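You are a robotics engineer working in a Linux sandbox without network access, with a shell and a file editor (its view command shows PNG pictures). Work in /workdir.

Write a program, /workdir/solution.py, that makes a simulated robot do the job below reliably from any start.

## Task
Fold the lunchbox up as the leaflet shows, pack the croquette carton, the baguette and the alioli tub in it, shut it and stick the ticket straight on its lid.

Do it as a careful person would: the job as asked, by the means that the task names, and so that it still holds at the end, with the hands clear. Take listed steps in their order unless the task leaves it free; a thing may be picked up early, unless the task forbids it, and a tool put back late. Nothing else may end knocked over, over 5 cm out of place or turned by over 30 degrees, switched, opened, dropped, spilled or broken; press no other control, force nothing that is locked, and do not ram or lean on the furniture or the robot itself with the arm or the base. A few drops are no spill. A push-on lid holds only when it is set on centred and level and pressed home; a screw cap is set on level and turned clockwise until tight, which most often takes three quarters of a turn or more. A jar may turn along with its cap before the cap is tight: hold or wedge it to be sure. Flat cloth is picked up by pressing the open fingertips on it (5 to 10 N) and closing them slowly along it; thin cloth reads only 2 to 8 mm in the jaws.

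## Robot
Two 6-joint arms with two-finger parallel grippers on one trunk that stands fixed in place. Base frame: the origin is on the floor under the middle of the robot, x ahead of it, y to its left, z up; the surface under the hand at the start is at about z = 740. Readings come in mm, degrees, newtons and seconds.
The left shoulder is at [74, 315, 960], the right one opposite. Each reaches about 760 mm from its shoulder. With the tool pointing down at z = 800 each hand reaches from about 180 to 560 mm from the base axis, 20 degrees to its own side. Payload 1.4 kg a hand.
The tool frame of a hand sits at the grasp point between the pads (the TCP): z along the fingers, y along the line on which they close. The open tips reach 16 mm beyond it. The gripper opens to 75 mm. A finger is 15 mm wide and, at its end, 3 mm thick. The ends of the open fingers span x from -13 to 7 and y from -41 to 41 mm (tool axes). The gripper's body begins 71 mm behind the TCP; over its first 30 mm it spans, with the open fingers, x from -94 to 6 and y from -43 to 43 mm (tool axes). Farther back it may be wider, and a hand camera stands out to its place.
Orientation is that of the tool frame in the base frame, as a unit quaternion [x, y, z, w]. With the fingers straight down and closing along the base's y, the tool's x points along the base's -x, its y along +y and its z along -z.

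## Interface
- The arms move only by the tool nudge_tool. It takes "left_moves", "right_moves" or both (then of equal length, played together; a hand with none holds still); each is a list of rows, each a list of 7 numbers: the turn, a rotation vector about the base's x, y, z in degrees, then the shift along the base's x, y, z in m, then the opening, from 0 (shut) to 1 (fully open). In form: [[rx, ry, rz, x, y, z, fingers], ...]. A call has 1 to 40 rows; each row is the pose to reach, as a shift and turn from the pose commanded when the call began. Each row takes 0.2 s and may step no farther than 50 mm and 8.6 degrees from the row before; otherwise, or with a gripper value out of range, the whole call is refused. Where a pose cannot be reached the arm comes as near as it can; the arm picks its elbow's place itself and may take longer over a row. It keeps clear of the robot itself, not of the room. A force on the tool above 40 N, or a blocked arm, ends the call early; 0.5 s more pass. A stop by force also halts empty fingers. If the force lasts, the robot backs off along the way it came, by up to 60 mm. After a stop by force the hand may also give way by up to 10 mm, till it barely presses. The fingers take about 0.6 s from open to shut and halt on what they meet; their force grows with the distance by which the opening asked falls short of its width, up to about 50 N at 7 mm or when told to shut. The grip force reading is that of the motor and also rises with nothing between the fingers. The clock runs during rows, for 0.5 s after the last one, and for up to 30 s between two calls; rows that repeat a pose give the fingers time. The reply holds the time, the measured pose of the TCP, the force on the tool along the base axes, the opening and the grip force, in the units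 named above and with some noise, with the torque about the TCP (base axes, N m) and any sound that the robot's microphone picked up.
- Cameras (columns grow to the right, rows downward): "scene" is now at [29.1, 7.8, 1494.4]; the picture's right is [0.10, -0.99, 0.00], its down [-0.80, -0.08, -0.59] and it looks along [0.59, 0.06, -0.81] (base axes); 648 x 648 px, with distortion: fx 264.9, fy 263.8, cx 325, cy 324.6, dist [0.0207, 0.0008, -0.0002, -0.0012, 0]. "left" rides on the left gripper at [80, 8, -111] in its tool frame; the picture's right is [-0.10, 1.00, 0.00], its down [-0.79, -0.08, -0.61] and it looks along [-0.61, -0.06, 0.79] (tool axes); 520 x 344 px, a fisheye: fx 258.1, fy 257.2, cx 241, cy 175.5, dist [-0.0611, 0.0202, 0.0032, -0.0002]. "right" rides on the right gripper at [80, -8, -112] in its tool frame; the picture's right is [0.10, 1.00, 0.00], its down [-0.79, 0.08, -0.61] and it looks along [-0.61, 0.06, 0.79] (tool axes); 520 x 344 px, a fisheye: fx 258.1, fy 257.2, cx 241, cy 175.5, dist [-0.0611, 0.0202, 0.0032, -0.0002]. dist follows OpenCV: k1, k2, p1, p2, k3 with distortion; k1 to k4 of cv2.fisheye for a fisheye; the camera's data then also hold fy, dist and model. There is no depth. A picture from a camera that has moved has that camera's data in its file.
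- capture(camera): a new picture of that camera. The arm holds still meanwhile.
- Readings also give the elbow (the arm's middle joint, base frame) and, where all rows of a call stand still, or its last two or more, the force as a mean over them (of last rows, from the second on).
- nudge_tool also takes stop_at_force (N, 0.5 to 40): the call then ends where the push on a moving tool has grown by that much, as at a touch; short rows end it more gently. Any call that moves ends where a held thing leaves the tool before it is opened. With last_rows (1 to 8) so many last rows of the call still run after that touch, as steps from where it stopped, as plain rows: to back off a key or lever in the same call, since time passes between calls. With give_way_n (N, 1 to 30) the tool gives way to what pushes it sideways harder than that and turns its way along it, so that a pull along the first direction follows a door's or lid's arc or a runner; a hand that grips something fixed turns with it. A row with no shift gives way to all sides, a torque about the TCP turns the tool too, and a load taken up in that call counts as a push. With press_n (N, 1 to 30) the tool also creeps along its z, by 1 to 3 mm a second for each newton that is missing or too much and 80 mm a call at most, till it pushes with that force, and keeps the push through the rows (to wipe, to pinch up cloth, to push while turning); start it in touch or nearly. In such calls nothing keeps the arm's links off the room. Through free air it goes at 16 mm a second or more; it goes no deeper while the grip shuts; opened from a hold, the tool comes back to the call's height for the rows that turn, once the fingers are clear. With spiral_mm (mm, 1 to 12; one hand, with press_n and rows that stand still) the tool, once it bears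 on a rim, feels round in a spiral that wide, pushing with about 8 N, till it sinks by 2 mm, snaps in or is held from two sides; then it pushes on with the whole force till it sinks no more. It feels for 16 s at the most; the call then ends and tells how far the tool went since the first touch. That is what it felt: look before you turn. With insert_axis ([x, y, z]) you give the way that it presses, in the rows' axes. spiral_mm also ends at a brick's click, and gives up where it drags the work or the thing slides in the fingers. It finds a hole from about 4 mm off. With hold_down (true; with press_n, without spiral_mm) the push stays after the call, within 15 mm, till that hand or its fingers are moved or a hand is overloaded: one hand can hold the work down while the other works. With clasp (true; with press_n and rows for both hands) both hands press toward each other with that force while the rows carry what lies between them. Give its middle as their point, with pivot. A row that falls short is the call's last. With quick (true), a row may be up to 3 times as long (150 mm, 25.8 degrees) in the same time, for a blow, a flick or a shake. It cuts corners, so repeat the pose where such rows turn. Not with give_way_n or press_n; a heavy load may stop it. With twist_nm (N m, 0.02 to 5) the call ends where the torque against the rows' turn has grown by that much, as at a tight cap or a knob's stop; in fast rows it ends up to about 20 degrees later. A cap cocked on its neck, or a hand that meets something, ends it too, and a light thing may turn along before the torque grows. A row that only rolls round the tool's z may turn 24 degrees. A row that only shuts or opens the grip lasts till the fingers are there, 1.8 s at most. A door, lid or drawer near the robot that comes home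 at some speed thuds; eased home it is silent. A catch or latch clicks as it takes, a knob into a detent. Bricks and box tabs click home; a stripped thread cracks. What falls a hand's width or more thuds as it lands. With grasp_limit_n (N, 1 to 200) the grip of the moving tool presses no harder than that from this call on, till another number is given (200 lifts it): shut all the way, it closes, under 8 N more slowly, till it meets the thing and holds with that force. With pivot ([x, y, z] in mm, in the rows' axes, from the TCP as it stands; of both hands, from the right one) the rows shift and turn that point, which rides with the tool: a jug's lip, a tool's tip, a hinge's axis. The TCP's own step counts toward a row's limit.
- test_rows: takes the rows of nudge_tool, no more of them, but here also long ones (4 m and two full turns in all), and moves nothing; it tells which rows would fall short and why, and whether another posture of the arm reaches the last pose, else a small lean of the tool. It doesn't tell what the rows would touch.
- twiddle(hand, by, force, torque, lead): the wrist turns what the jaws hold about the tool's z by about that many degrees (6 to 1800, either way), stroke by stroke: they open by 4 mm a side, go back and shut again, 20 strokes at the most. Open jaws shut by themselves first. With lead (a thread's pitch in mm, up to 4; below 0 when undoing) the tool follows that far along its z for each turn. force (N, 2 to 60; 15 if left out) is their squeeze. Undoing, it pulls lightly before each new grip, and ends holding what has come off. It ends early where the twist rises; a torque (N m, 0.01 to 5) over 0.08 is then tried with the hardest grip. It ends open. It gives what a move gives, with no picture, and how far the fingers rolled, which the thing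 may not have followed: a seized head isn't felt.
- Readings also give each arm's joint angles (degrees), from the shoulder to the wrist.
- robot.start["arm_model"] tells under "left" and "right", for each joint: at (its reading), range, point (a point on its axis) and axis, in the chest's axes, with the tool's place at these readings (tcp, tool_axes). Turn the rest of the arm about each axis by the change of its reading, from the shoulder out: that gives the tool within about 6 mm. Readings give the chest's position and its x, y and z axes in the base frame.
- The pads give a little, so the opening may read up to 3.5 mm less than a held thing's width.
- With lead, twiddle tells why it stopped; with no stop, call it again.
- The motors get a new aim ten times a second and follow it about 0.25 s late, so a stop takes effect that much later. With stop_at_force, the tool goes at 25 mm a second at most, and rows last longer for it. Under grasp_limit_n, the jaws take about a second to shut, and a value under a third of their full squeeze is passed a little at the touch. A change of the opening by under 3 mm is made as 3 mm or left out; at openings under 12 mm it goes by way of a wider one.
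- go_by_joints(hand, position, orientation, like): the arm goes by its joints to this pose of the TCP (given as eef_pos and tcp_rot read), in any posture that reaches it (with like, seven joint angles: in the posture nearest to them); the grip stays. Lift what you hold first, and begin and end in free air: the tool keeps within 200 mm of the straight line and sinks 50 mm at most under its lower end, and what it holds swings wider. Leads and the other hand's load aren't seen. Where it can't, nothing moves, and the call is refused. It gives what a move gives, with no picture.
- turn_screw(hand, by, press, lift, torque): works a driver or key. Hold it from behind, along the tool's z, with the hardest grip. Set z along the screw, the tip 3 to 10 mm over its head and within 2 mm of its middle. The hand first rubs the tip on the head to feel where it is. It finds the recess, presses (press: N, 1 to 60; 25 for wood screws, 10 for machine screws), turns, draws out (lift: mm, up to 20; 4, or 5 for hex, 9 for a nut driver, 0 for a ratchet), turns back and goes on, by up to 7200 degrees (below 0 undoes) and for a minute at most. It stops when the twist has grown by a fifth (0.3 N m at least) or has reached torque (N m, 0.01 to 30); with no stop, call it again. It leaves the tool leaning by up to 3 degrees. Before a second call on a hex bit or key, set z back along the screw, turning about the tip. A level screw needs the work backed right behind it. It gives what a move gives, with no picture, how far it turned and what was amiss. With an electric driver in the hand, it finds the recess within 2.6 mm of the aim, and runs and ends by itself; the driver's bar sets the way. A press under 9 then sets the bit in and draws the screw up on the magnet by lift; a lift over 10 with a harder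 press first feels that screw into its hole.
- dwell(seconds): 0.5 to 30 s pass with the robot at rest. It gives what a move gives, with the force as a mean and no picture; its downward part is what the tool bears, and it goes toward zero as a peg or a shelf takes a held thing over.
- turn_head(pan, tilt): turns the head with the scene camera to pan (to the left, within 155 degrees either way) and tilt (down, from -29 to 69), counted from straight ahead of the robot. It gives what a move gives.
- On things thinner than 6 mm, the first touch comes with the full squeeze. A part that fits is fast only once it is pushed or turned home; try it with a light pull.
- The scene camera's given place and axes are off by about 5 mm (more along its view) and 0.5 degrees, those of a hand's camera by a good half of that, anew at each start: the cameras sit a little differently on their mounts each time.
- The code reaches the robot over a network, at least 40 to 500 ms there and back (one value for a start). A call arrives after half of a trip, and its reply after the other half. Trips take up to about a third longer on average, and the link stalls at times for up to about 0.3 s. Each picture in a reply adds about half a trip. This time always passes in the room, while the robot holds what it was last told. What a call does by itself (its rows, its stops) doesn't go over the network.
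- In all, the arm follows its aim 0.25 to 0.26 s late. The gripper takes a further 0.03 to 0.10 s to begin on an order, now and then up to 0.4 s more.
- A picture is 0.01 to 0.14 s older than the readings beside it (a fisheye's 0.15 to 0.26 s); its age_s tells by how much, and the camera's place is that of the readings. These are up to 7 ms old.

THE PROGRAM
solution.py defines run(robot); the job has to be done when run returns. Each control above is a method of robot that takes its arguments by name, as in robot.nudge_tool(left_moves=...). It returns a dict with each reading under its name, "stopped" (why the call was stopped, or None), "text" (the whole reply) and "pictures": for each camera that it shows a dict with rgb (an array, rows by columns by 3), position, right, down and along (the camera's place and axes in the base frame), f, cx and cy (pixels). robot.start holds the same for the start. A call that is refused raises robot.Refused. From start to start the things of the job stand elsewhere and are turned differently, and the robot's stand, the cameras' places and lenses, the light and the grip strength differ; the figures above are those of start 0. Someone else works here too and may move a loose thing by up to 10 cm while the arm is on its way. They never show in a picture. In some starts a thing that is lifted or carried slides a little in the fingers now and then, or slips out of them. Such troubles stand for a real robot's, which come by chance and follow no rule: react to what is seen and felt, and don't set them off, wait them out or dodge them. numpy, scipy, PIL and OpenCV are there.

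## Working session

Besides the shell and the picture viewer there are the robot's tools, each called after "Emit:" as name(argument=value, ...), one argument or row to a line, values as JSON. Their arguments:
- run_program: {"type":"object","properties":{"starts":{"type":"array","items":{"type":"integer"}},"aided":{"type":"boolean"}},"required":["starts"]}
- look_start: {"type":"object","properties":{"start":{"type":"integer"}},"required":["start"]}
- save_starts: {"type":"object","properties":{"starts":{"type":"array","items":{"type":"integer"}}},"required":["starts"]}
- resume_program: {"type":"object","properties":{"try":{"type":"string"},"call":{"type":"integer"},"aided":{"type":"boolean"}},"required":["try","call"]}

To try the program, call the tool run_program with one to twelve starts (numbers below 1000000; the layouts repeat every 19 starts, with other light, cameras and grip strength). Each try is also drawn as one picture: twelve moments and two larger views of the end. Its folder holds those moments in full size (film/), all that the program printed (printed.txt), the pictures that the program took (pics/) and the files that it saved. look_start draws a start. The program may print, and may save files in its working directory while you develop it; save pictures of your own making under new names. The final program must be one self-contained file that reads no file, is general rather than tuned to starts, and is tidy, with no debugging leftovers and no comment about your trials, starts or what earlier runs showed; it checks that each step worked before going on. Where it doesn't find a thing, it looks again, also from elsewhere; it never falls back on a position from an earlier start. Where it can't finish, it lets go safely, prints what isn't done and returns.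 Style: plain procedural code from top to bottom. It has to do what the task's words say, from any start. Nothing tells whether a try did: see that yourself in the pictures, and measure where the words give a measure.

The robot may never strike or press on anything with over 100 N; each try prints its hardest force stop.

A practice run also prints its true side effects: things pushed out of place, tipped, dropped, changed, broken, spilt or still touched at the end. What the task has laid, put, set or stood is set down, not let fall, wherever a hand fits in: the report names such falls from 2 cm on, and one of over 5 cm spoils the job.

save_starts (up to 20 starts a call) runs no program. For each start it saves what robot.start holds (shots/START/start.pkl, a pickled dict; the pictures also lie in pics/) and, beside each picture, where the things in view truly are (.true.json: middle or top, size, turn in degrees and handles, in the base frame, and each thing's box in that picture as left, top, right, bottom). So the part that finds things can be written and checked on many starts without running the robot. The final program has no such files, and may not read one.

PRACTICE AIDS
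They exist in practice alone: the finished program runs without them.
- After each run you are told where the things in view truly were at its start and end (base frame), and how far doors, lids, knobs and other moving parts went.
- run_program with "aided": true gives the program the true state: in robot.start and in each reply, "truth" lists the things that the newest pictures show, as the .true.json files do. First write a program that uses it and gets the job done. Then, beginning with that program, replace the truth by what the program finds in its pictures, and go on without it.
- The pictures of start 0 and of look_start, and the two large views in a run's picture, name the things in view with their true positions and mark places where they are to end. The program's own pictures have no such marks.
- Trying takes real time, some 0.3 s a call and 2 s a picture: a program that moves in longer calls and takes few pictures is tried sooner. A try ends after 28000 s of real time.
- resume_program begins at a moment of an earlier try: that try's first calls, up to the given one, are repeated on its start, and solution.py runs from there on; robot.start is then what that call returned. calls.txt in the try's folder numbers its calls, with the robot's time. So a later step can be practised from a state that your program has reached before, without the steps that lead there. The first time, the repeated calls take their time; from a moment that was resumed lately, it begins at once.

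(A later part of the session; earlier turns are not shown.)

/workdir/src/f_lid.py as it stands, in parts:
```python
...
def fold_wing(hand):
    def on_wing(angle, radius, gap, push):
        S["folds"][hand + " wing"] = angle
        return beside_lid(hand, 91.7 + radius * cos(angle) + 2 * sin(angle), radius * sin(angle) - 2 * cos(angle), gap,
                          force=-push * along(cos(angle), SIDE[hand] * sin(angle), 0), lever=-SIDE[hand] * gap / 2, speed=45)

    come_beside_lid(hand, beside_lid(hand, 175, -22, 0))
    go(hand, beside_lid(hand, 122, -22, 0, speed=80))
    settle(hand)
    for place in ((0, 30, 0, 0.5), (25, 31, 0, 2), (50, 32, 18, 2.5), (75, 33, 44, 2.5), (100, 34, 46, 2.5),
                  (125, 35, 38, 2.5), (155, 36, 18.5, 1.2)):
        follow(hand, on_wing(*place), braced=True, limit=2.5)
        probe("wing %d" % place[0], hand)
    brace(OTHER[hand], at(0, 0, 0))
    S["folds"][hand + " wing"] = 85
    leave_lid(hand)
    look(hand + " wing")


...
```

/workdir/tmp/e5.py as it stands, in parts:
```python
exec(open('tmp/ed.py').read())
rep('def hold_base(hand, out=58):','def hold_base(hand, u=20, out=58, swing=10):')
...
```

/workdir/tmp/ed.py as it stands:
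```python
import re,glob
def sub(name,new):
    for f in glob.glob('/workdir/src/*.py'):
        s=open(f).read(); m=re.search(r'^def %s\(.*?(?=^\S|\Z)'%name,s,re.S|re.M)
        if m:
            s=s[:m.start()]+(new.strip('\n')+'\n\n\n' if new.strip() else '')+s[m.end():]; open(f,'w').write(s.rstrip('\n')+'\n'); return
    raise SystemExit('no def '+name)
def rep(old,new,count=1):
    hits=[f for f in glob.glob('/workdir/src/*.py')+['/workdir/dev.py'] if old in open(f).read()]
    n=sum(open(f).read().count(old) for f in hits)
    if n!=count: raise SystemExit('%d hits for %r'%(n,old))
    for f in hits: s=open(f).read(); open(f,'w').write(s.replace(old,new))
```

```bash
cd /workdir && cat src/e_pack.py
```

```text
# ---------------------------------------------------------------- the food

# The squeeze that each bears, how high the fingertips take it, its place in the box, the hand's lean there,
# and how far beyond its middle the fingertips may lie on it to draw it nearer.
FOODS = {"baguette": dict(squeeze=5, height=6.5, place=(32, -16), lean=17, beyond=(28, 20)),
         "croquette carton": dict(squeeze=7.5, height=21, place=(-15, -30), lean=2, beyond=(7, -8, -20)),
         "alioli tub": dict(squeeze=7.5, height=30, place=(-14, 59), lean=5, beyond=(7, -8, -20))}


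def from_shoulder(p):
    return norm(p[:2] - S["left"]["points"][0][:2])


def others_on_table(name):
    return [other for other in FOODS if other != name and other not in S["packed"]]


def room_around(name, rims):
    """How far the food lies from these rims and from the other food."""
    place = S["things"][name]
    cloud = block(-SIZES[name] / 2, SIZES[name] / 2, 9) @ turned(place[2]).T + above(place, 20)
    return min([distance_to(name, rims)] + [distance_to(other, cloud) for other in others_on_table(name)])


def lane(name):
    """Points on the way from the food to the left arm."""
    return np.linspace(above(S["things"][name], 20), vec(380, 300, TABLE + 20), 20)


def lies_in_box(name):
    return latched("left") and np.all(np.abs(in_box(above(S["things"][name], 0))[:2]) < (60, 95))


def fits(name, p, R, gap, margin=10, spare=12):
    """Whether the left hand gets there with reach to spare, and without touching the robot, the lunchbox or other food."""
    cloud, frames = (np.concatenate(hand_shapes(gap)) - TIP) @ R.T + p, panel_frames(S["box"], S["folds"])
    rims, spokes = box_rims(frames), ((p - 100 * R[:, 2], cloud), (p, cloud[(cloud - p) @ R[:, 2] > -20]))
    return (np.all((cloud[:, 0] > 200) | (cloud[:, 2] > 875)) and cloud[:, 2].min() > TABLE
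            and all(distance_to(other, cloud) > 3 for other in others_on_table(name))
            and all(first_hit(frames, hub, ends - hub)[0].min() > 1 for hub, ends in spokes)
            and np.all(norm(rims[rims[:, 2] > TABLE + 8, None] - cloud) > margin)
            and posture("left", p + (spare, 0, 0), R) is not None and posture("left", p - 45 * R[:, 2] + 25 * UP, R) is not None)


def grasp_pose(name, bottom, camera, swing, lean=0):
    height = FOODS[name]["height"] + 4 * sin(swing) + 8 * abs(sin(lean))
    return bottom + turned(camera) @ vec(-9 * sin(swing), 0, height), attitude(camera, swing, lean)


def bottom_of(name):
    """Where the food rests; for the toppled tub, where it would stand if it were righted about its lid."""
    return above(S["things"][name], 3 * lies_in_box(name) - 11 * is_toppled(name))


def upright_swing(name, camera, swing):
    """The swing at which food that is taken with this azimuth and swing is upright."""
    return swing - TOPPLE * is_toppled(name) * np.sign(cos(camera - S["things"][name][2]))


def lean_in_box(p):
    return np.clip(10 + in_box(p)[0] / 2, 0, 17)


def hand_angles(name, ahead, askew):
    """The azimuths and swings with which the hand may take the food, the best first."""
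    turns = sorted((wrapped(S["things"][name][2] + askew + k - ahead) for k in (0, 180)), key=abs)
    if is_toppled(name):
        return sorted(((ahead + turn, swing) for swing in range(-24, 55, 6) for turn in turns),
                      key=lambda angles: abs(upright_swing(name, *angles) - 15))
    if name == "alioli tub":
        turns = [0, -30, 30, -60, 60, -90, 90]
    return [(ahead + turn, swing) for swing in (*range(12, 55, 6), 0, -12) for turn in turns]


def plan_grasp(name):
    """The azimuth, swing, lean and gap with which the left hand can take the food, or None."""
    p, width = bottom_of(name), SIZES[name][1]
    ahead, choices = bearing("left", p), [(0, 0, 75, 10), (0, 0, width + 14, 10), (0, 0, width + 8, 3)]
    if lies_in_box(name):
        ahead = S["box"][2] + 90
        choices = [(askew, lean_in_box(p) + more, min(75, width + room + askew / 2), 0)
                   for askew in (0, 10, 20, 30) for room in (14, 10, 6) for more in (0, 5)]
    for askew, lean, gap, margin in choices:
        for camera, swing in hand_angles(name, ahead, askew):
            if fits(name, *grasp_pose(name, p, camera, swing, lean), gap, margin):
                return camera, swing, lean, gap
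    return None


def reaching(ahead, roll, slant):
    """The tool slanted toward that azimuth with its camera below, or rolled aside (1 or -1) so that it can lie flatter."""
    return attitude(ahead + 90 * roll, 0, -roll * slant) if roll else attitude(ahead, slant)


def plan_drag(name):
    """The gap and the poses with which the left fingertips draw the food, by its top, to where it can be taken, or None."""
    start, rims = S["things"][name], box_rims(panel_frames(S["box"], S["folds"]))
    if lies_in_box(name):
        (u, v), top = FOODS[name]["place"], SIZES[name][2] + 3 + 11 * is_toppled(name)
        path = np.linspace(above(start, top), at(min(u + 5, 6), v, top), 5)
        return (22, [(p, held(90, 16, lean_in_box(p))) for p in path]) if norm(path[-1] - path[0]) > 8 else None
    ahead, room = bearing("left", above(start, 0)), min(12, room_around(name, rims) - 2)
    touches = ((turned(ahead) @ vec(-far, 0, SIZES[name][2] + 2 - max(0, far - 20)), roll, slant, gap)
               for far in FOODS[name]["beyond"] for roll, gap in ((0, 22), (1, 0), (-1, 0)) for slant in range(24, 81, 4))
    goals = sorted((vec(x, y, start[2]) for x in (425, 385) for y in range(270, 471, 40)), key=lambda goal: norm(goal - start))
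    for touch, roll, slant, gap in touches:
        if fits(name, above(start, 0) + touch, reaching(ahead, roll, slant), gap, spare=2):
            break
    else:
        return None
    for goal in goals:
        poses = []
        for k in np.linspace(0, 1, 9):
            S["things"][name] = start + (goal - start) * k
            pose = (above(S["things"][name], 0) + touch, reaching(ahead, roll, slant + (24 - slant) * k))
            if room_around(name, rims) > room and fits(name, *pose, gap, spare=2):
                poses.append(pose)
        good = len(poses) == 9 and norm(goal - start) > 45 and plan_grasp(name)
        S["things"][name] = start
        if good:
            return gap, poses[:4] if roll else poses
    return None


def drag(name, gap, poses):
    (p, R), (end, R_end) = poses[0], poses[-1]
    go("left", *travel("left", above(p - 70 * R[:, 2], 130), R, gap), hover("left", p - 40 * R[:, 2] + 25 * UP, R, speed=100), squeeze=200)
    if not lies_in_box(name):
        spot("left", name)
    go("left", way(above(p, max(SIZES[name][2], p[2] - TABLE) + 10), R, speed=50))
    settle("left", 2)
    go("left", way(p, speed=20), way(force=-2.5 * UP, rows=4))
    probe("on top", "left")
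    rise = max(0, (tip_pose("left")[0] - p)[2]) * UP
    go("left", *[way(point + rise, R, force=unit(end - p) - 2.5 * UP, speed=80) for point, R in poses[1:]], way(force=-2 * UP, rows=2))
    probe("dragged", "left")
    go("left", way(rows=2), way(end + 25 * UP, speed=50), hover("left", above(end, 130), R_end))


def get_at(name):
    """Plans a grasp of the food. If there is none, it first draws the food nearer or sets other food aside."""
    movable = others_on_table(name)
    for _ in range(6):
        find_things(name, *others_on_table(name))
        if lies_in_box(name):
            look()
        plan = plan_grasp(name)
        if plan:
            return plan
        plan = plan_drag(name)
        if plan:
            drag(name, *plan)
            continue
        movable.sort(key=lambda other: distance_to(other, lane(name)))
        other = next((other for other in movable if plan_grasp(other) or plan_drag(other)), None)
        if not other or lies_in_box(name):
            break
        movable.remove(other)
        set_aside(other)
    S["fallen"] = None
    raise Trouble("the fingers cannot get at the " + name)


def shut_gently(name):
    """Closes the fingers softly until they meet the food, and only then squeezes as hard as it bears."""
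    for _ in range(7):
        before = gap_of("left")
        go("left", way(gap=0, rows=4), squeeze=0.7 * FOODS[name]["squeeze"])
        if before - gap_of("left") < 1:
            break
    go("left", way(rows=2), squeeze=FOODS[name]["squeeze"])


def holds(name):
    return gap_of("left") > 0.55 * SIZES[name][1]


def pick(name):
    """Takes the food up in the left hand, and notes the swing at which to set it down."""
    camera, swing, lean, gap = get_at(name)
    p, R = grasp_pose(name, bottom_of(name), camera, swing, lean)
    go("left", *travel("left", above(p - 60 * R[:, 2], 140), R, gap), way(p - 45 * R[:, 2] + 30 * UP, R), squeeze=200)
    yaw, on_table = S["things"][name][2], not lies_in_box(name)
    if on_table:
        spot("left", name)
    for back, speed in ((35, 60), (18, 40), (0, 30)):
        p, R = grasp_pose(name, bottom_of(name), camera + wrapped(S["things"][name][2] - yaw, 180), swing, lean)
        go("left", way(p - back * R[:, 2], R, speed=speed))
        if on_table:
            spot("left", name)
        probe("nearing", "left")
        require((tip_pose("left")[0] - goal_pose("left")[0])[2] < 8, "the hand met something on its way to the " + name)
        settle("left")
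    shut_gently(name)
    probe("gripped", "left", S["last"]["left_grasp_force"])
    require(holds(name), "the fingers missed the " + name)
    S["left"].update(load=name, swing=np.clip(upright_swing(name, camera, swing), -18, 54))
    S["fallen"] = None
    if on_table:
        go("left", way(p + 25 * UP, speed=40), hover("left", p + 55 * UP - 25 * R[:, 2] * (1, 1, 0), R, speed=80))
    else:
        go("left", way(p + 25 * UP, speed=40), way(above(p, 110), speed=80), way(at(-15, 200, 110), held(90, swing), speed=130))
    probe("lifted", "left")


def check_hold():
    require(holds(S["left"]["load"]), "something slipped out of the fingers")


def carry(p, R):
    go("left", *travel("left", p, R, speed=130))
    check_hold()


def set_down(p, R, *via):
    settle("left", 1.5)
    probe("above", "left")
    follow("left", *[way(point, R, 0, speed=30) for point in (*via, p + UP)], limit=2, stride=18)
    probe("down", "left")
    check_hold()
    S["left"]["load"] = None
    go("left", way(gap=gap_of("left") + 6, rows=3), squeeze=200)
    go("left", way(p - 25 * R[:, 2], speed=30), way(p - 75 * R[:, 2], speed=80), way(above(p - 75 * R[:, 2], 130)))
    probe("left", "left")


def footprint():
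    """The rims of the blank all along its way from where it lies to where it is folded."""
    boxes = [*np.linspace(S["box"], vec(325, 0, 0) + S["station"], 12), *np.linspace(vec(325, 0, 0), vec(405, 0, 0), 4) + S["station"]]
    return np.concatenate([box_rims(panel_frames(box, {"back": 35 * (k > 12)})) for k, box in enumerate(boxes)])


def free_place(name, swing):
    """A place near the left arm that is clear of the lunchbox, of the other food and, if it can be, of the lanes to that food."""
    rims = box_rims(panel_frames(S["box"], S["folds"])) if fold("left outer") > 70 else footprint()
    best = (0, None)
    for y in range(260, 501, 20):
        for x in range(500, 319, -30):
            S["things"][name] = vec(x, y, 0)
            room = min(35, room_around(name, rims))
            score = room + 0.3 * min([125] + [distance_to(name, lane(other)) for other in others_on_table(name)])
            if room > 0 and score > best[0] and fits(name, *grasp_pose(name, vec(x, y, TABLE), 180, swing), 75):
                best = (score, vec(x, y, 0))
    require(best[0], "there is no room for the " + name)
    return best[1]


def put_on_table():
    name, swing = S["left"]["load"], S["left"]["swing"]
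    S["things"][name] = free_place(name, swing)
    p, R = grasp_pose(name, above(S["things"][name], 0), 180, swing)
    carry(above(p, goal_pose("left")[0][2] - TABLE), R)
    set_down(p, R)


def set_aside(name):
    pick(name)
    put_on_table()


def in_the_way():
    """The food that lies too near the blank's way, the nearest first. Where food could not be moved, less room has to do."""
    rims, room = footprint(), min(28, 40 - 5 * S["attempt"])
    return sorted((name for name in FOODS if distance_to(name, rims) < room), key=lambda name: from_shoulder(S["things"][name]))


def clear_table():
    """Chooses where to fold, clear of the robot and the feeder, and moves the food that lies there."""
    find_things(*FOODS, "ticket")
    offsets = [(true_chain(hand, q)[0] - chain(hand, q)[0])[0] for hand in HANDS for q in [posture(hand, vec(350, 0, 760), attitude(180))]]
    for y in range(0, 41, 10):
        S["station"] = vec(max(offsets[0] - 2, offsets[1] - 10, -5), y, 0)
        if distance_to("feeder", box_rims(panel_frames(vec(400, 0, 0) + S["station"], {}))) > 40:
            break
    probe("station", S["station"], offsets)
    for _ in range(5):
        if in_the_way():
            set_aside(in_the_way()[0])
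            find_things(*FOODS)


def pack(name):
    """Takes the food up, anew if the hold is awkward, lowers it into the box clear of the lid and lays it in its place."""
    square_tray()
    pick(name)
    for _ in range(3):
        if not 0 <= S["left"]["swing"] <= 30 or is_toppled(name) or lies_in_box(name):
            put_on_table()
            pick(name)
    require(not is_toppled(name), "the tub does not stand")
    swing, height = S["left"]["swing"], FOODS[name]["height"] + 72 + SIZES[name][0] / 7
    go("left", hover("left", above(goal_pose("left")[0], height - 18), speed=100))
    carry(at(-15, 215, height), held(90, swing))
    look()
    u, v = FOODS[name]["place"]
    p, R = grasp_pose(name, at(u, v, 3), S["box"][2] + 90, swing, FOODS[name]["lean"])
    entry = p + along(min(0, 12 - u), 0, 0)
    go("left", *travel("left", above(entry, height), R, speed=160), way(), way(entry + 42 * UP, speed=110))
    check_hold()
    set_down(p, R, entry + 14 * UP)
    go("left", way(at(-20, 200, 150)))
    look()


def is_packed(name):
    """Whether the food lies in its place. What fell into the box is not packed until it has been laid anew."""
    place = vec(*at(*FOODS[name]["place"], 0)[:2], S["box"][2] + 90)
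    if name not in (*S["packed"], S["fallen"]) and find_thing(snap("scene"), name, place, 16, 10, 3)[0] > 1:
        S["packed"].append(name)
    return name in S["packed"]
```

```bash
cd /workdir && cp -r src data/src_107b && python3 - <<'E'
exec(open('tmp/ed.py').read())
rep("((0, 30, 0, 0.5), (25, 31, 0, 2), (50, 32, 18, 2.5), (75, 33, 44, 2.5), (100, 34, 46, 2.5),", "((0, 38, 0, 0.5), (25, 38, 0, 2.5), (50, 37, 18, 2.5), (75, 35, 45, 2.5), (100, 35, 46, 2.5),")
E
cat src/b_model.py | sed -n 1,70p; python3 mk.py && python3 tmp/mock.py 9 2>&1 | tail -5
```

```text
# ---------------------------------------------------------------- the lunchbox
# Its frame: u toward the lid, v to the left, z up from the table. A fold is 0 when flat and 90 when done.

def mirrored(half):
    return [(u, -v) for u, v in half[::-1]]


def make_panels():
    """Each panel's parent, a point on its crease, the crease's direction and its outline in the flat blank."""
    panels = {}
    for name, parent, u, half in (
            ("base", "table", 61.5, [(-61.5, 103.2), (61.5, 103.2)]),
            ("front", "base", -61.5, [(-113.5, 0.01), (-116.5, 7.5), (-124, 11), (-124, 99.8), (-61.5, 99.8)]),
            ("back", "base", 61.5, [(61.5, 99.8), (124.5, 99.8)]),
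            ("lid", "back", 124.5, [(124.5, 91.7), (244.5, 91.7)]),
            ("tuck", "lid", 244.5, [(244.5, 87.2), (281, 87), (291, 83.5), (298.3, 76), (301, 66)])):
        panels[name] = (parent, vec(u, 0, 1.5), vec(0, np.sign(u - np.mean(half, 0)[0]), 0), half + mirrored(half))
    ear = [(65, 99.8), (65, 152.8), (69, 156.8), (106.6, 156.8), (120.4, 134), (122.5, 99.8)]
    wing = [(127, 91.7), (130.6, 105.3), (140.3, 119.6), (156.4, 133), (178.6, 145.7), (219.7, 145.7), (238, 91.7)]
    for hand, side in SIDE.items():
        for name, parent, v, outline in (
                ("front ear", "front", 99.8, [(-u, v) for u, v in ear[::-1]]),
                ("back ear", "back", 99.8, ear),
                ("outer", "base", 103.2, [(-62.5, 103.2), (-62.5, 166.3), (62.5, 166.3), (62.5, 103.2)]),
                ("top", hand + " outer", 166.3, [(-59, 166.3), (-59, 173.1), (59, 173.1), (59, 166.3)]),
                ("inner", hand + " top", 173.1, [(-58.3, 173.1), (-55.8, 234.3), (55.8, 234.3), (58.3, 173.1)]),
                ("wing", "lid", 91.7, wing)):
            panels[hand + " " + name] = (parent, vec(0, side * v, 1.5), vec(side, 0, 0), outline if side > 0 else mirrored(outline))
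    return panels


def rim(outline, step):
    """Points along an outline, and the outward direction at each."""
    corners = np.c_[outline, np.zeros(len(outline))]
    sense = np.sign(cross(corners, np.roll(corners, -1, 0))[:, 2].sum())
    points, outward = [], []
    for a, b in zip(corners, np.roll(corners, -1, 0)):
        count = int(round(norm(b - a) / step))
        points += [a + (b - a) * (k + 0.5) / count for k in range(count)]
        outward += [sense * cross(unit(b - a), UP)] * count
    return np.array(points), np.array(outward)


def make_chart():
    """The number of the panel at each half millimetre of the flat blank."""
    chart = np.full((1280, 1280), 255, np.uint8)
    for number, panel in enumerate(PANELS.values()):
        cv2.fillPoly(chart, [np.int32((np.array(panel[3]) + 320) * 32)], number, shift=4)
    return chart


PANELS = make_panels()
RIMS = [rim(panel[3], 6) for panel in PANELS.values()]
CHART = make_chart()


def panel_frames(box, folds):
    """For each panel the turn and shift that take it from the flat blank to where it is."""
    frames = {"table": (turned(box[2]), vec(box[0], box[1], TABLE))}
    for name, (parent, crease, axis, _) in PANELS.items():
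        (R0, t0), R = frames[parent], rot(axis * folds.get(name, 0.0))
        frames[name] = (R0 @ R, t0 + R0 @ (crease - R @ crease))
    return list(frames.values())[1:]


def box_rims(frames):
    return np.concatenate([(points + 1.5 * UP) @ R.T + t for (points, _), (R, t) in zip(RIMS, frames)])

#3034 the right side sprang open
#3079 the right side sprang open
#3121 the right side sprang open
#3909 stick the ticket on: the ticket has moved
9 4384.799999999917
```

Emit:
run_program(
  starts=[143,144,145,146,147,148,149,150,151,152,154,158],
  aided=true,
)

```text
start 143: the program ran to its end; ended at 1409 s after 842 calls; force stops 0; side effects: none; picture: runs/108_start143/film.png
truly, at the start (base frame, mm): lunchbox middle [305.0, 19.0, 741.0], turned -100.0 degrees; croquette carton middle [444.0, 442.0, 756.0], turned -89.0 degrees; lunchbox inside top [309.0, 18.0, 743.0], turned -100.0 degrees; baguette middle [527.0, 272.0, 755.0], turned -91.0 degrees; alioli tub middle [591.0, 484.0, 762.0], turned 149.0 degrees; ticket middle [360.0, -396.0, 815.0], turned -82.0 degrees; lunchbox front wall middle [213.0, 35.0, 741.0], turned to 0.0 degrees (shut 90.0, open 0.0); lunchbox right outer wall middle [281.0, -114.0, 741.0], turned to 0.0 degrees (shut 90.0, open 0.0); lunchbox right front ear middle [192.0, -90.0, 741.0], turned to -0.0 degrees (shut 90.0, open 0.0); lunchbox back wall middle [396.0, 3.0, 741.0], turned to -0.0 degrees (shut 90.0, open 0.0); lunchbox right wall top middle [275.0, -148.0, 741.0], turned to 0.0 degrees (shut 90.0, open 0.0); lunchbox right back ear middle [373.0, -123.0, 741.0], turned to 0.0 degrees (shut 90.0, open 0.0); lunchbox left outer wall middle [328.0, 152.0, 741.0], turned to 0.0 degrees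 (shut 90.0, open 0.0); lunchbox right inner wall middle [269.0, -182.0, 741.0], turned to 0.0 degrees (shut 90.0, open 0.0); lunchbox left front ear middle [237.0, 160.0, 741.0], turned to -0.0 degrees (shut 90.0, open 0.0); lunchbox left back ear middle [417.0, 128.0, 741.0], turned to 0.0 degrees (shut 90.0, open 0.0)
truly, at the end (base frame, mm): ticket middle [388.0, -31.0, 804.0], turned -91.0 degrees; label feeder middle [403.0, -391.0, 777.0], turned -82.0 degrees; lunchbox right wall top middle [386.0, -108.0, 805.0], turned to 89.0 degrees (shut 90.0, open 0.0); lunchbox left wall top middle [389.0, 92.0, 805.0], turned to 89.1 degrees (shut 90.0, open 0.0); lunchbox right outer wall middle [386.0, -111.0, 773.0], turned to 89.6 degrees (shut 90.0, open 0.0); lunchbox right inner wall middle [386.0, -104.0, 774.0], turned to 90.4 degrees (shut 90.0, open 0.0); lunchbox left outer wall middle [389.0, 96.0, 773.0], turned to 89.6 degrees (shut 90.0, open 0.0); lunchbox left inner wall middle [389.0, 89.0, 774.0], turned to 90.2 degrees (shut 90.0, open 0.0)
truly, parts that move: lunchbox front wall turns from 90 (shut) to 0 (open) degrees: 0 at the start, 0 to 124.4 on the way, 89.3 at the end; lunchbox right outer wall turns from 90 (shut) to 0 (open) degrees: 0 at the start, 0 to 90.4 on the way, 89.6 at the end; lunchbox right front ear turns from 90 (shut) to 0 (open) degrees: -0 at the start, -9.9 to 172 on the way, 89.5 at the end; lunchbox back wall turns from 90 (shut) to 0 (open) degrees: -0 at the start, -0 to 91.2 on the way, 91.1 at the end; lunchbox right wall top turns from 90 (shut) to 0 (open) degrees: 0 at the start, 0 to 98.8 on the way, 89 at the end; lunchbox right back ear turns from 90 (shut) to 0 (open) degrees: 0 at the start, 0 to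 172 on the way, 89.7 at the end; lunchbox left outer wall turns from 90 (shut) to 0 (open) degrees: 0 at the start, 0 to 90.4 on the way, 89.6 at the end; lunchbox right inner wall turns from 90 (shut) to 0 (open) degrees: 0 at the start, 0 to 108.8 on the way, 90.4 at the end
#463 pack the baguette: the baguette has moved

start 144: the program ran to its end; ended at 1415 s after 986 calls; force stops 0; side effects: none; picture: runs/108_start144/film.png
truly, at the start (base frame, mm): lunchbox middle [245.0, -22.0, 741.0], turned -99.0 degrees; croquette carton middle [585.0, 176.0, 756.0], turned -87.0 degrees; lunchbox inside top [249.0, -22.0, 743.0], turned -99.0 degrees; baguette middle [432.0, 222.0, 755.0], turned -143.0 degrees; alioli tub middle [680.0, 321.0, 762.0], turned -172.0 degrees; ticket middle [513.0, -351.0, 815.0], turned -51.0 degrees; lunchbox left inner wall middle [276.0, 180.0, 741.0], turned to 0.0 degrees (shut 90.0, open 0.0); lunchbox left wall top middle [271.0, 146.0, 741.0], turned to 0.0 degrees (shut 90.0, open 0.0); lunchbox back wall middle [337.0, -36.0, 741.0], turned to -0.0 degrees (shut 90.0, open 0.0); lunchbox left outer wall middle [266.0, 112.0, 741.0], turned to 0.0 degrees (shut 90.0, open 0.0); lunchbox left back ear middle [355.0, 90.0, 741.0], turned to 0.0 degrees (shut 90.0, open 0.0); lunchbox right outer wall middle [225.0, -155.0, 741.0], turned to 0.0 degrees (shut 90.0, open 0.0); lunchbox right back ear middle [317.0, -162.0, 741.0], turned to 0.0 degrees (shut 90.0, open 0.0); lunchbox right wall top middle [220.0, -190.0, 741.0], turned to 0.0 degrees (shut 90.0, open 0.0); lunchbox front wall middle [154.0, -8.0, 741.0], turned to 0.0 degrees (shut 90.0, open 0.0); lunchbox right front ear middle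 [135.0, -134.0, 741.0], turned to -0.0 degrees (shut 90.0, open 0.0)
truly, at the end (base frame, mm): ticket middle [406.0, -20.0, 805.0], turned -87.0 degrees; label feeder middle [546.0, -324.0, 777.0], turned -51.0 degrees; lunchbox left wall top middle [396.0, 102.0, 805.0], turned to 89.9 degrees (shut 90.0, open 0.0); lunchbox right wall top middle [405.0, -98.0, 804.0], turned to 91.1 degrees (shut 90.0, open 0.0); lunchbox left outer wall middle [396.0, 106.0, 773.0], turned to 89.6 degrees (shut 90.0, open 0.0); lunchbox left inner wall middle [396.0, 98.0, 774.0], turned to 89.4 degrees (shut 90.0, open 0.0); lunchbox left lid wing middle [397.0, 94.0, 779.0], turned to 89.1 degrees (shut 90.0, open 0.0); lunchbox right outer wall middle [405.0, -101.0, 773.0], turned to 89.6 degrees (shut 90.0, open 0.0); lunchbox right inner wall middle [405.0, -94.0, 773.0], turned to 88.3 degrees (shut 90.0, open 0.0); lunchbox right lid wing middle [405.0, -90.0, 779.0], turned to 89.0 degrees (shut 90.0, open 0.0)
truly, parts that move: lunchbox left inner wall turns from 90 (shut) to 0 (open) degrees: 0 at the start, 0 to 108 on the way, 89.4 at the end; lunchbox left wall top turns from 90 (shut) to 0 (open) degrees: 0 at the start, 0 to 98.8 on the way, 89.9 at the end; lunchbox back wall turns from 90 (shut) to 0 (open) degrees: -0 at the start, -0 to 91.2 on the way, 91.1 at the end; lunchbox left outer wall turns from 90 (shut) to 0 (open) degrees: 0 at the start, 0 to 90.4 on the way, 89.6 at the end; lunchbox left back ear turns from 90 (shut) to 0 (open) degrees: 0 at the start, 0 to 172 on the way, 89.5 at the end; lunchbox right outer wall turns from 90 (shut) to 0 (open) degrees: 0 at the start, 0 to 90.4 on the way, 89.6 at the end; lunchbox right back ear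 turns from 90 (shut) to 0 (open) degrees: 0 at the start, 0 to 172 on the way, 89.5 at the end; lunchbox right wall top turns from 90 (shut) to 0 (open) degrees: 0 at the start, 0 to 98.6 on the way, 91.1 at the end

start 145: the program ran to its end; ended at 1546 s after 1034 calls; force stops 0; side effects: none; picture: runs/108_start145/film.png
truly, at the start (base frame, mm): lunchbox middle [314.0, -50.0, 741.0], turned -73.0 degrees; croquette carton middle [390.0, 237.0, 756.0], turned 104.0 degrees; lunchbox inside top [318.0, -49.0, 743.0], turned -73.0 degrees; baguette middle [579.0, 191.0, 755.0], turned 179.0 degrees; alioli tub middle [527.0, 262.0, 762.0], turned 164.0 degrees; ticket middle [551.0, -406.0, 815.0], turned -118.0 degrees; lunchbox right outer wall middle [354.0, -179.0, 741.0], turned to 0.0 degrees (shut 90.0, open 0.0); lunchbox front wall middle [226.0, -77.0, 741.0], turned to 0.0 degrees (shut 90.0, open 0.0); lunchbox left back ear middle [365.0, 99.0, 741.0], turned to 0.0 degrees (shut 90.0, open 0.0); lunchbox right front ear middle [264.0, -198.0, 741.0], turned to -0.0 degrees (shut 90.0, open 0.0); lunchbox back wall middle [404.0, -23.0, 741.0], turned to -0.0 degrees (shut 90.0, open 0.0); lunchbox right wall top middle [364.0, -212.0, 741.0], turned to 0.0 degrees (shut 90.0, open 0.0); lunchbox left lid wing middle [458.0, 114.0, 741.0], turned to 0.0 degrees (shut 90.0, open 0.0); lunchbox left inner wall middle [255.0, 145.0, 741.0], turned to 0.0 degrees (shut 90.0, open 0.0); lunchbox right back ear middle [439.0, -145.0, 741.0], turned to 0.0 degrees (shut 90.0, open 0.0); lunchbox left wall top middle [265.0, 113.0, 741.0], turned to 0.0 degrees (shut 90.0, open 0.0)
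truly, at the end (base frame, mm): ticket middle [392.0, -31.0, 804.0], turned -92.0 degrees; lunchbox right wall top middle [391.0, -110.0, 805.0], turned to 88.5 degrees (shut 90.0, open 0.0); lunchbox left wall top middle [389.0, 91.0, 805.0], turned to 89.5 degrees (shut 90.0, open 0.0); label feeder middle [589.0, -426.0, 777.0], turned -118.0 degrees; lunchbox right outer wall middle [391.0, -113.0, 773.0], turned to 89.6 degrees (shut 90.0, open 0.0); lunchbox left outer wall middle [389.0, 94.0, 773.0], turned to 89.6 degrees (shut 90.0, open 0.0); lunchbox right inner wall middle [391.0, -106.0, 774.0], turned to 90.9 degrees (shut 90.0, open 0.0); lunchbox left inner wall middle [390.0, 87.0, 774.0], turned to 89.8 degrees (shut 90.0, open 0.0); lunchbox left lid wing middle [390.0, 83.0, 779.0], turned to 89.1 degrees (shut 90.0, open 0.0)
truly, parts that move: lunchbox right outer wall turns from 90 (shut) to 0 (open) degrees: 0 at the start, 0 to 90.4 on the way, 89.6 at the end; lunchbox front wall turns from 90 (shut) to 0 (open) degrees: 0 at the start, 0 to 119 on the way, 89.3 at the end; lunchbox left back ear turns from 90 (shut) to 0 (open) degrees: 0 at the start, 0 to 172 on the way, 89.5 at the end; lunchbox right front ear turns from 90 (shut) to 0 (open) degrees: -0 at the start, -6.8 to 172 on the way, 89.5 at the end; lunchbox back wall turns from 90 (shut) to 0 (open) degrees: -0 at the start, -0 to 91.2 on the way, 91.1 at the end; lunchbox right wall top turns from 90 (shut) to 0 (open) degrees: 0 at the start, 0 to 98.8 on the way, 88.5 at the end; lunchbox left lid wing turns from 90 (shut) to 0 (open) degrees: 0 at the start, -1 to 153 on the way, 89.1 at the end; lunchbox left inner wall turns from 90 (shut) to 0 (open) degrees: 0 at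 the start, 0 to 110.3 on the way, 89.8 at the end
#79 make room: the croquette carton has moved

start 146: the program ran to its end; ended at 1222 s after 941 calls; force stops 2, the hardest at 40 N; side effects: none; picture: runs/108_start146/film.png
truly, at the start (base frame, mm): lunchbox middle [439.0, -112.0, 741.0], turned -116.0 degrees; croquette carton middle [623.0, 165.0, 756.0], turned -178.0 degrees; lunchbox inside top [443.0, -114.0, 743.0], turned -116.0 degrees; baguette middle [639.0, 89.0, 755.0], turned 174.0 degrees; alioli tub middle [430.0, 330.0, 762.0], turned 98.0 degrees; ticket middle [528.0, -492.0, 815.0], turned -66.0 degrees; lunchbox left front ear middle [414.0, 43.0, 741.0], turned to -0.0 degrees (shut 90.0, open 0.0); lunchbox front wall middle [356.0, -71.0, 741.0], turned to 0.0 degrees (shut 90.0, open 0.0); lunchbox right inner wall middle [348.0, -295.0, 741.0], turned to 0.0 degrees (shut 90.0, open 0.0); lunchbox left outer wall middle [499.0, 9.0, 741.0], turned to 0.0 degrees (shut 90.0, open 0.0); lunchbox left wall top middle [515.0, 40.0, 741.0], turned to 0.0 degrees (shut 90.0, open 0.0); lunchbox left inner wall middle [530.0, 71.0, 741.0], turned to 0.0 degrees (shut 90.0, open 0.0); lunchbox right wall top middle [364.0, -264.0, 741.0], turned to 0.0 degrees (shut 90.0, open 0.0); lunchbox right outer wall middle [379.0, -233.0, 741.0], turned to 0.0 degrees (shut 90.0, open 0.0); lunchbox right front ear middle [300.0, -185.0, 741.0], turned to -0.0 degrees (shut 90.0, open 0.0); lunchbox right back ear middle [465.0, -267.0, 741.0], turned to 0.0 degrees (shut 90.0, open 0.0)
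truly, at the end (base frame, mm): ticket middle [406.0, -24.0, 804.0], turned -89.0 degrees; label feeder middle [567.0, -474.0, 777.0], turned -66.0 degrees; lunchbox left wall top middle [401.0, 97.0, 805.0], turned to 90.0 degrees (shut 90.0, open 0.0); lunchbox right wall top middle [408.0, -104.0, 805.0], turned to 90.2 degrees (shut 90.0, open 0.0); lunchbox left outer wall middle [401.0, 100.0, 773.0], turned to 89.6 degrees (shut 90.0, open 0.0); lunchbox right outer wall middle [408.0, -107.0, 773.0], turned to 89.6 degrees (shut 90.0, open 0.0); lunchbox left inner wall middle [401.0, 93.0, 774.0], turned to 89.4 degrees (shut 90.0, open 0.0); lunchbox left lid wing middle [402.0, 89.0, 779.0], turned to 89.1 degrees (shut 90.0, open 0.0); lunchbox right inner wall middle [407.0, -100.0, 773.0], turned to 89.1 degrees (shut 90.0, open 0.0)
truly, parts that move: lunchbox left front ear turns from 90 (shut) to 0 (open) degrees: -0 at the start, -0 to 170.3 on the way, 89.5 at the end; lunchbox front wall turns from 90 (shut) to 0 (open) degrees: 0 at the start, 0 to 124.3 on the way, 89.4 at the end; lunchbox right inner wall turns from 90 (shut) to 0 (open) degrees: 0 at the start, 0 to 108.8 on the way, 89.1 at the end; lunchbox left outer wall turns from 90 (shut) to 0 (open) degrees: 0 at the start, 0 to 90.4 on the way, 89.6 at the end; lunchbox left wall top turns from 90 (shut) to 0 (open) degrees: 0 at the start, 0 to 98.6 on the way, 90 at the end; lunchbox left inner wall turns from 90 (shut) to 0 (open) degrees: 0 at the start, 0 to 109.6 on the way, 89.4 at the end; lunchbox right wall top turns from 90 (shut) to 0 (open) degrees: 0 at the start, 0 to 99.1 on the way, 90.2 at the end; lunchbox right outer wall turns from 90 (shut) to 0 (open) degrees: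 0 at the start, 0 to 90.4 on the way, 89.6 at the end

start 147: the program ran to its end; ended at 1369 s after 882 calls; force stops 0; side effects: none; picture: runs/108_start147/film.png
truly, at the start (base frame, mm): lunchbox middle [315.0, -8.0, 741.0], turned -85.0 degrees; croquette carton middle [628.0, 435.0, 756.0], turned 79.0 degrees; lunchbox inside top [319.0, -7.0, 743.0], turned -85.0 degrees; baguette middle [445.0, 270.0, 755.0], turned -60.0 degrees; alioli tub middle [619.0, 202.0, 762.0], turned 127.0 degrees; ticket middle [523.0, -338.0, 815.0], turned -83.0 degrees; lunchbox front wall middle [223.0, -16.0, 741.0], turned to 0.0 degrees (shut 90.0, open 0.0); lunchbox right front ear middle [236.0, -143.0, 741.0], turned to -0.0 degrees (shut 90.0, open 0.0); lunchbox right outer wall middle [328.0, -142.0, 741.0], turned to 0.0 degrees (shut 90.0, open 0.0); lunchbox back wall middle [408.0, 1.0, 741.0], turned to -0.0 degrees (shut 90.0, open 0.0); lunchbox left front ear middle [212.0, 111.0, 741.0], turned to -0.0 degrees (shut 90.0, open 0.0); lunchbox right wall top middle [331.0, -177.0, 741.0], turned to 0.0 degrees (shut 90.0, open 0.0); lunchbox left outer wall middle [303.0, 127.0, 741.0], turned to 0.0 degrees (shut 90.0, open 0.0); lunchbox right back ear middle [418.0, -126.0, 741.0], turned to 0.0 degrees (shut 90.0, open 0.0); lunchbox right inner wall middle [334.0, -211.0, 741.0], turned to 0.0 degrees (shut 90.0, open 0.0); lunchbox left wall top middle [299.0, 161.0, 741.0], turned to 0.0 degrees (shut 90.0, open 0.0)
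truly, at the end (base frame, mm): ticket middle [397.0, -27.0, 804.0], turned -88.0 degrees; label feeder middle [566.0, -333.0, 777.0], turned -83.0 degrees; lunchbox right wall top middle [397.0, -106.0, 804.0], turned to 90.8 degrees (shut 90.0, open 0.0); lunchbox left wall top middle [387.0, 94.0, 805.0], turned to 90.3 degrees (shut 90.0, open 0.0); lunchbox right outer wall middle [397.0, -109.0, 773.0], turned to 89.6 degrees (shut 90.0, open 0.0); lunchbox left outer wall middle [387.0, 97.0, 773.0], turned to 89.6 degrees (shut 90.0, open 0.0); lunchbox right inner wall middle [397.0, -102.0, 773.0], turned to 88.5 degrees (shut 90.0, open 0.0); lunchbox left inner wall middle [387.0, 90.0, 773.0], turned to 89.1 degrees (shut 90.0, open 0.0); lunchbox right lid wing middle [397.0, -98.0, 779.0], turned to 89.1 degrees (shut 90.0, open 0.0); lunchbox left lid wing middle [388.0, 86.0, 779.0], turned to 89.1 degrees (shut 90.0, open 0.0)
truly, parts that move: lunchbox front wall turns from 90 (shut) to 0 (open) degrees: 0 at the start, 0 to 124.5 on the way, 89.4 at the end; lunchbox right front ear turns from 90 (shut) to 0 (open) degrees: -0 at the start, -7.3 to 172 on the way, 89.5 at the end; lunchbox right outer wall turns from 90 (shut) to 0 (open) degrees: 0 at the start, 0 to 90.4 on the way, 89.6 at the end; lunchbox back wall turns from 90 (shut) to 0 (open) degrees: -0 at the start, -0 to 91.2 on the way, 91 at the end; lunchbox left front ear turns from 90 (shut) to 0 (open) degrees: -0 at the start, -0 to 172 on the way, 89.5 at the end; lunchbox right wall top turns from 90 (shut) to 0 (open) degrees: 0 at the start, 0 to 99.2 on the way, 90.8 at the end; lunchbox left outer wall turns from 90 (shut) to 0 (open) degrees: 0 at the start, 0 to 90.4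 on the way, 89.6 at the end; lunchbox right back ear turns from 90 (shut) to 0 (open) degrees: 0 at the start, 0 to 172 on the way, 89.5 at the end
#542 pack the croquette carton: the croquette carton has moved

start 148: the program ran to its end; ended at 1425 s after 919 calls; force stops 0; side effects: none; picture: runs/108_start148/film.png
truly, at the start (base frame, mm): lunchbox middle [376.0, -50.0, 741.0], turned -106.0 degrees; croquette carton middle [646.0, 148.0, 756.0], turned -68.0 degrees; lunchbox inside top [380.0, -52.0, 743.0], turned -106.0 degrees; baguette middle [417.0, 315.0, 755.0], turned 68.0 degrees; alioli tub middle [589.0, 343.0, 762.0], turned 121.0 degrees; ticket middle [568.0, -440.0, 815.0], turned -108.0 degrees; lunchbox right inner wall middle [318.0, -246.0, 741.0], turned to 0.0 degrees (shut 90.0, open 0.0); lunchbox right wall top middle [328.0, -213.0, 741.0], turned to 0.0 degrees (shut 90.0, open 0.0); lunchbox right outer wall middle [338.0, -180.0, 741.0], turned to 0.0 degrees (shut 90.0, open 0.0); lunchbox right back ear middle [428.0, -199.0, 741.0], turned to 0.0 degrees (shut 90.0, open 0.0); lunchbox right front ear middle [252.0, -147.0, 741.0], turned to -0.0 degrees (shut 90.0, open 0.0); label feeder middle [609.0, -453.0, 777.0], turned -108.0 degrees; lunchbox right lid wing middle [521.0, -214.0, 741.0], turned to 0.0 degrees (shut 90.0, open 0.0)
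truly, at the end (base frame, mm): ticket middle [410.0, -22.0, 804.0], turned -89.0 degrees; lunchbox left wall top middle [400.0, 102.0, 805.0], turned to 89.3 degrees (shut 90.0, open 0.0); lunchbox right wall top middle [407.0, -98.0, 805.0], turned to 90.3 degrees (shut 90.0, open 0.0); lunchbox left outer wall middle [400.0, 106.0, 773.0], turned to 89.6 degrees (shut 90.0, open 0.0); label feeder middle [609.0, -453.0, 777.0], turned -108.0 degrees; lunchbox right outer wall middle [407.0, -101.0, 773.0], turned to 89.6 degrees (shut 90.0, open 0.0); lunchbox left inner wall middle [400.0, 99.0, 774.0], turned to 90.1 degrees (shut 90.0, open 0.0); lunchbox left lid wing middle [400.0, 95.0, 779.0], turned to 89.1 degrees (shut 90.0, open 0.0); lunchbox right inner wall middle [407.0, -94.0, 773.0], turned to 89.0 degrees (shut 90.0, open 0.0); lunchbox right lid wing middle [407.0, -90.0, 779.0], turned to 89.1 degrees (shut 90.0, open 0.0)
truly, parts that move: lunchbox right inner wall turns from 90 (shut) to 0 (open) degrees: 0 at the start, -0.1 to 109.7 on the way, 89 at the end; lunchbox right wall top turns from 90 (shut) to 0 (open) degrees: 0 at the start, -0.1 to 99.8 on the way, 90.3 at the end; lunchbox right outer wall turns from 90 (shut) to 0 (open) degrees: 0 at the start, 0 to 90.4 on the way, 89.6 at the end; lunchbox right back ear turns from 90 (shut) to 0 (open) degrees: 0 at the start, 0 to 172 on the way, 89.7 at the end; lunchbox right front ear turns from 90 (shut) to 0 (open) degrees: -0 at the start, -0 to 172 on the way, 89.5 at the end; lunchbox right lid wing turns from 90 (shut) to 0 (open) degrees: 0 at the start, 0 to 155.8 on the way, 89.1 at the end; lunchbox left inner wall turns from 90 (shut) to 0 (open) degrees: 0 at the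 start, 0 to 110 on the way, 90.1 at the end; lunchbox left front ear turns from 90 (shut) to 0 (open) degrees: -0 at the start, -0 to 172 on the way, 89.5 at the end

start 149: the program ran to its end; ended at 1316 s after 934 calls; force stops 0; side effects: none; picture: runs/108_start149/film.png
truly, at the start (base frame, mm): lunchbox middle [255.0, -33.0, 741.0], turned -77.0 degrees; croquette carton middle [397.0, 320.0, 756.0], turned -55.0 degrees; lunchbox inside top [259.0, -32.0, 743.0], turned -77.0 degrees; baguette middle [433.0, 203.0, 755.0], turned -6.0 degrees; alioli tub middle [546.0, 368.0, 762.0], turned 117.0 degrees; ticket middle [374.0, -455.0, 815.0], turned -85.0 degrees; lunchbox left back ear middle [315.0, 112.0, 741.0], turned to 0.0 degrees (shut 90.0, open 0.0); lunchbox left inner wall middle [208.0, 165.0, 741.0], turned to 0.0 degrees (shut 90.0, open 0.0); lunchbox left lid wing middle [409.0, 121.0, 741.0], turned to 0.0 degrees (shut 90.0, open 0.0); lunchbox left wall top middle [216.0, 132.0, 741.0], turned to 0.0 degrees (shut 90.0, open 0.0); lunchbox left outer wall middle [224.0, 98.0, 741.0], turned to 0.0 degrees (shut 90.0, open 0.0); lunchbox right outer wall middle [286.0, -165.0, 741.0], turned to 0.0 degrees (shut 90.0, open 0.0); lunchbox front wall middle [165.0, -55.0, 741.0], turned to 0.0 degrees (shut 90.0, open 0.0); lunchbox right front ear middle [195.0, -178.0, 741.0], turned to -0.0 degrees (shut 90.0, open 0.0); lunchbox right wall top middle [294.0, -199.0, 741.0], turned to 0.0 degrees (shut 90.0, open 0.0); lunchbox back wall middle [346.0, -12.0, 741.0], turned to -0.0 degrees (shut 90.0, open 0.0)
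truly, at the end (base frame, mm): ticket middle [394.0, -23.0, 804.0], turned -89.0 degrees; label feeder middle [417.0, -451.0, 777.0], turned -85.0 degrees; lunchbox right wall top middle [395.0, -102.0, 805.0], turned to 88.6 degrees (shut 90.0, open 0.0); lunchbox left wall top middle [396.0, 98.0, 804.0], turned to 91.0 degrees (shut 90.0, open 0.0); lunchbox right outer wall middle [395.0, -105.0, 773.0], turned to 89.6 degrees (shut 90.0, open 0.0); lunchbox left outer wall middle [396.0, 102.0, 773.0], turned to 89.6 degrees (shut 90.0, open 0.0); lunchbox right inner wall middle [395.0, -98.0, 774.0], turned to 90.8 degrees (shut 90.0, open 0.0); lunchbox left inner wall middle [396.0, 95.0, 773.0], turned to 88.4 degrees (shut 90.0, open 0.0); lunchbox left lid wing middle [396.0, 91.0, 779.0], turned to 89.0 degrees (shut 90.0, open 0.0)
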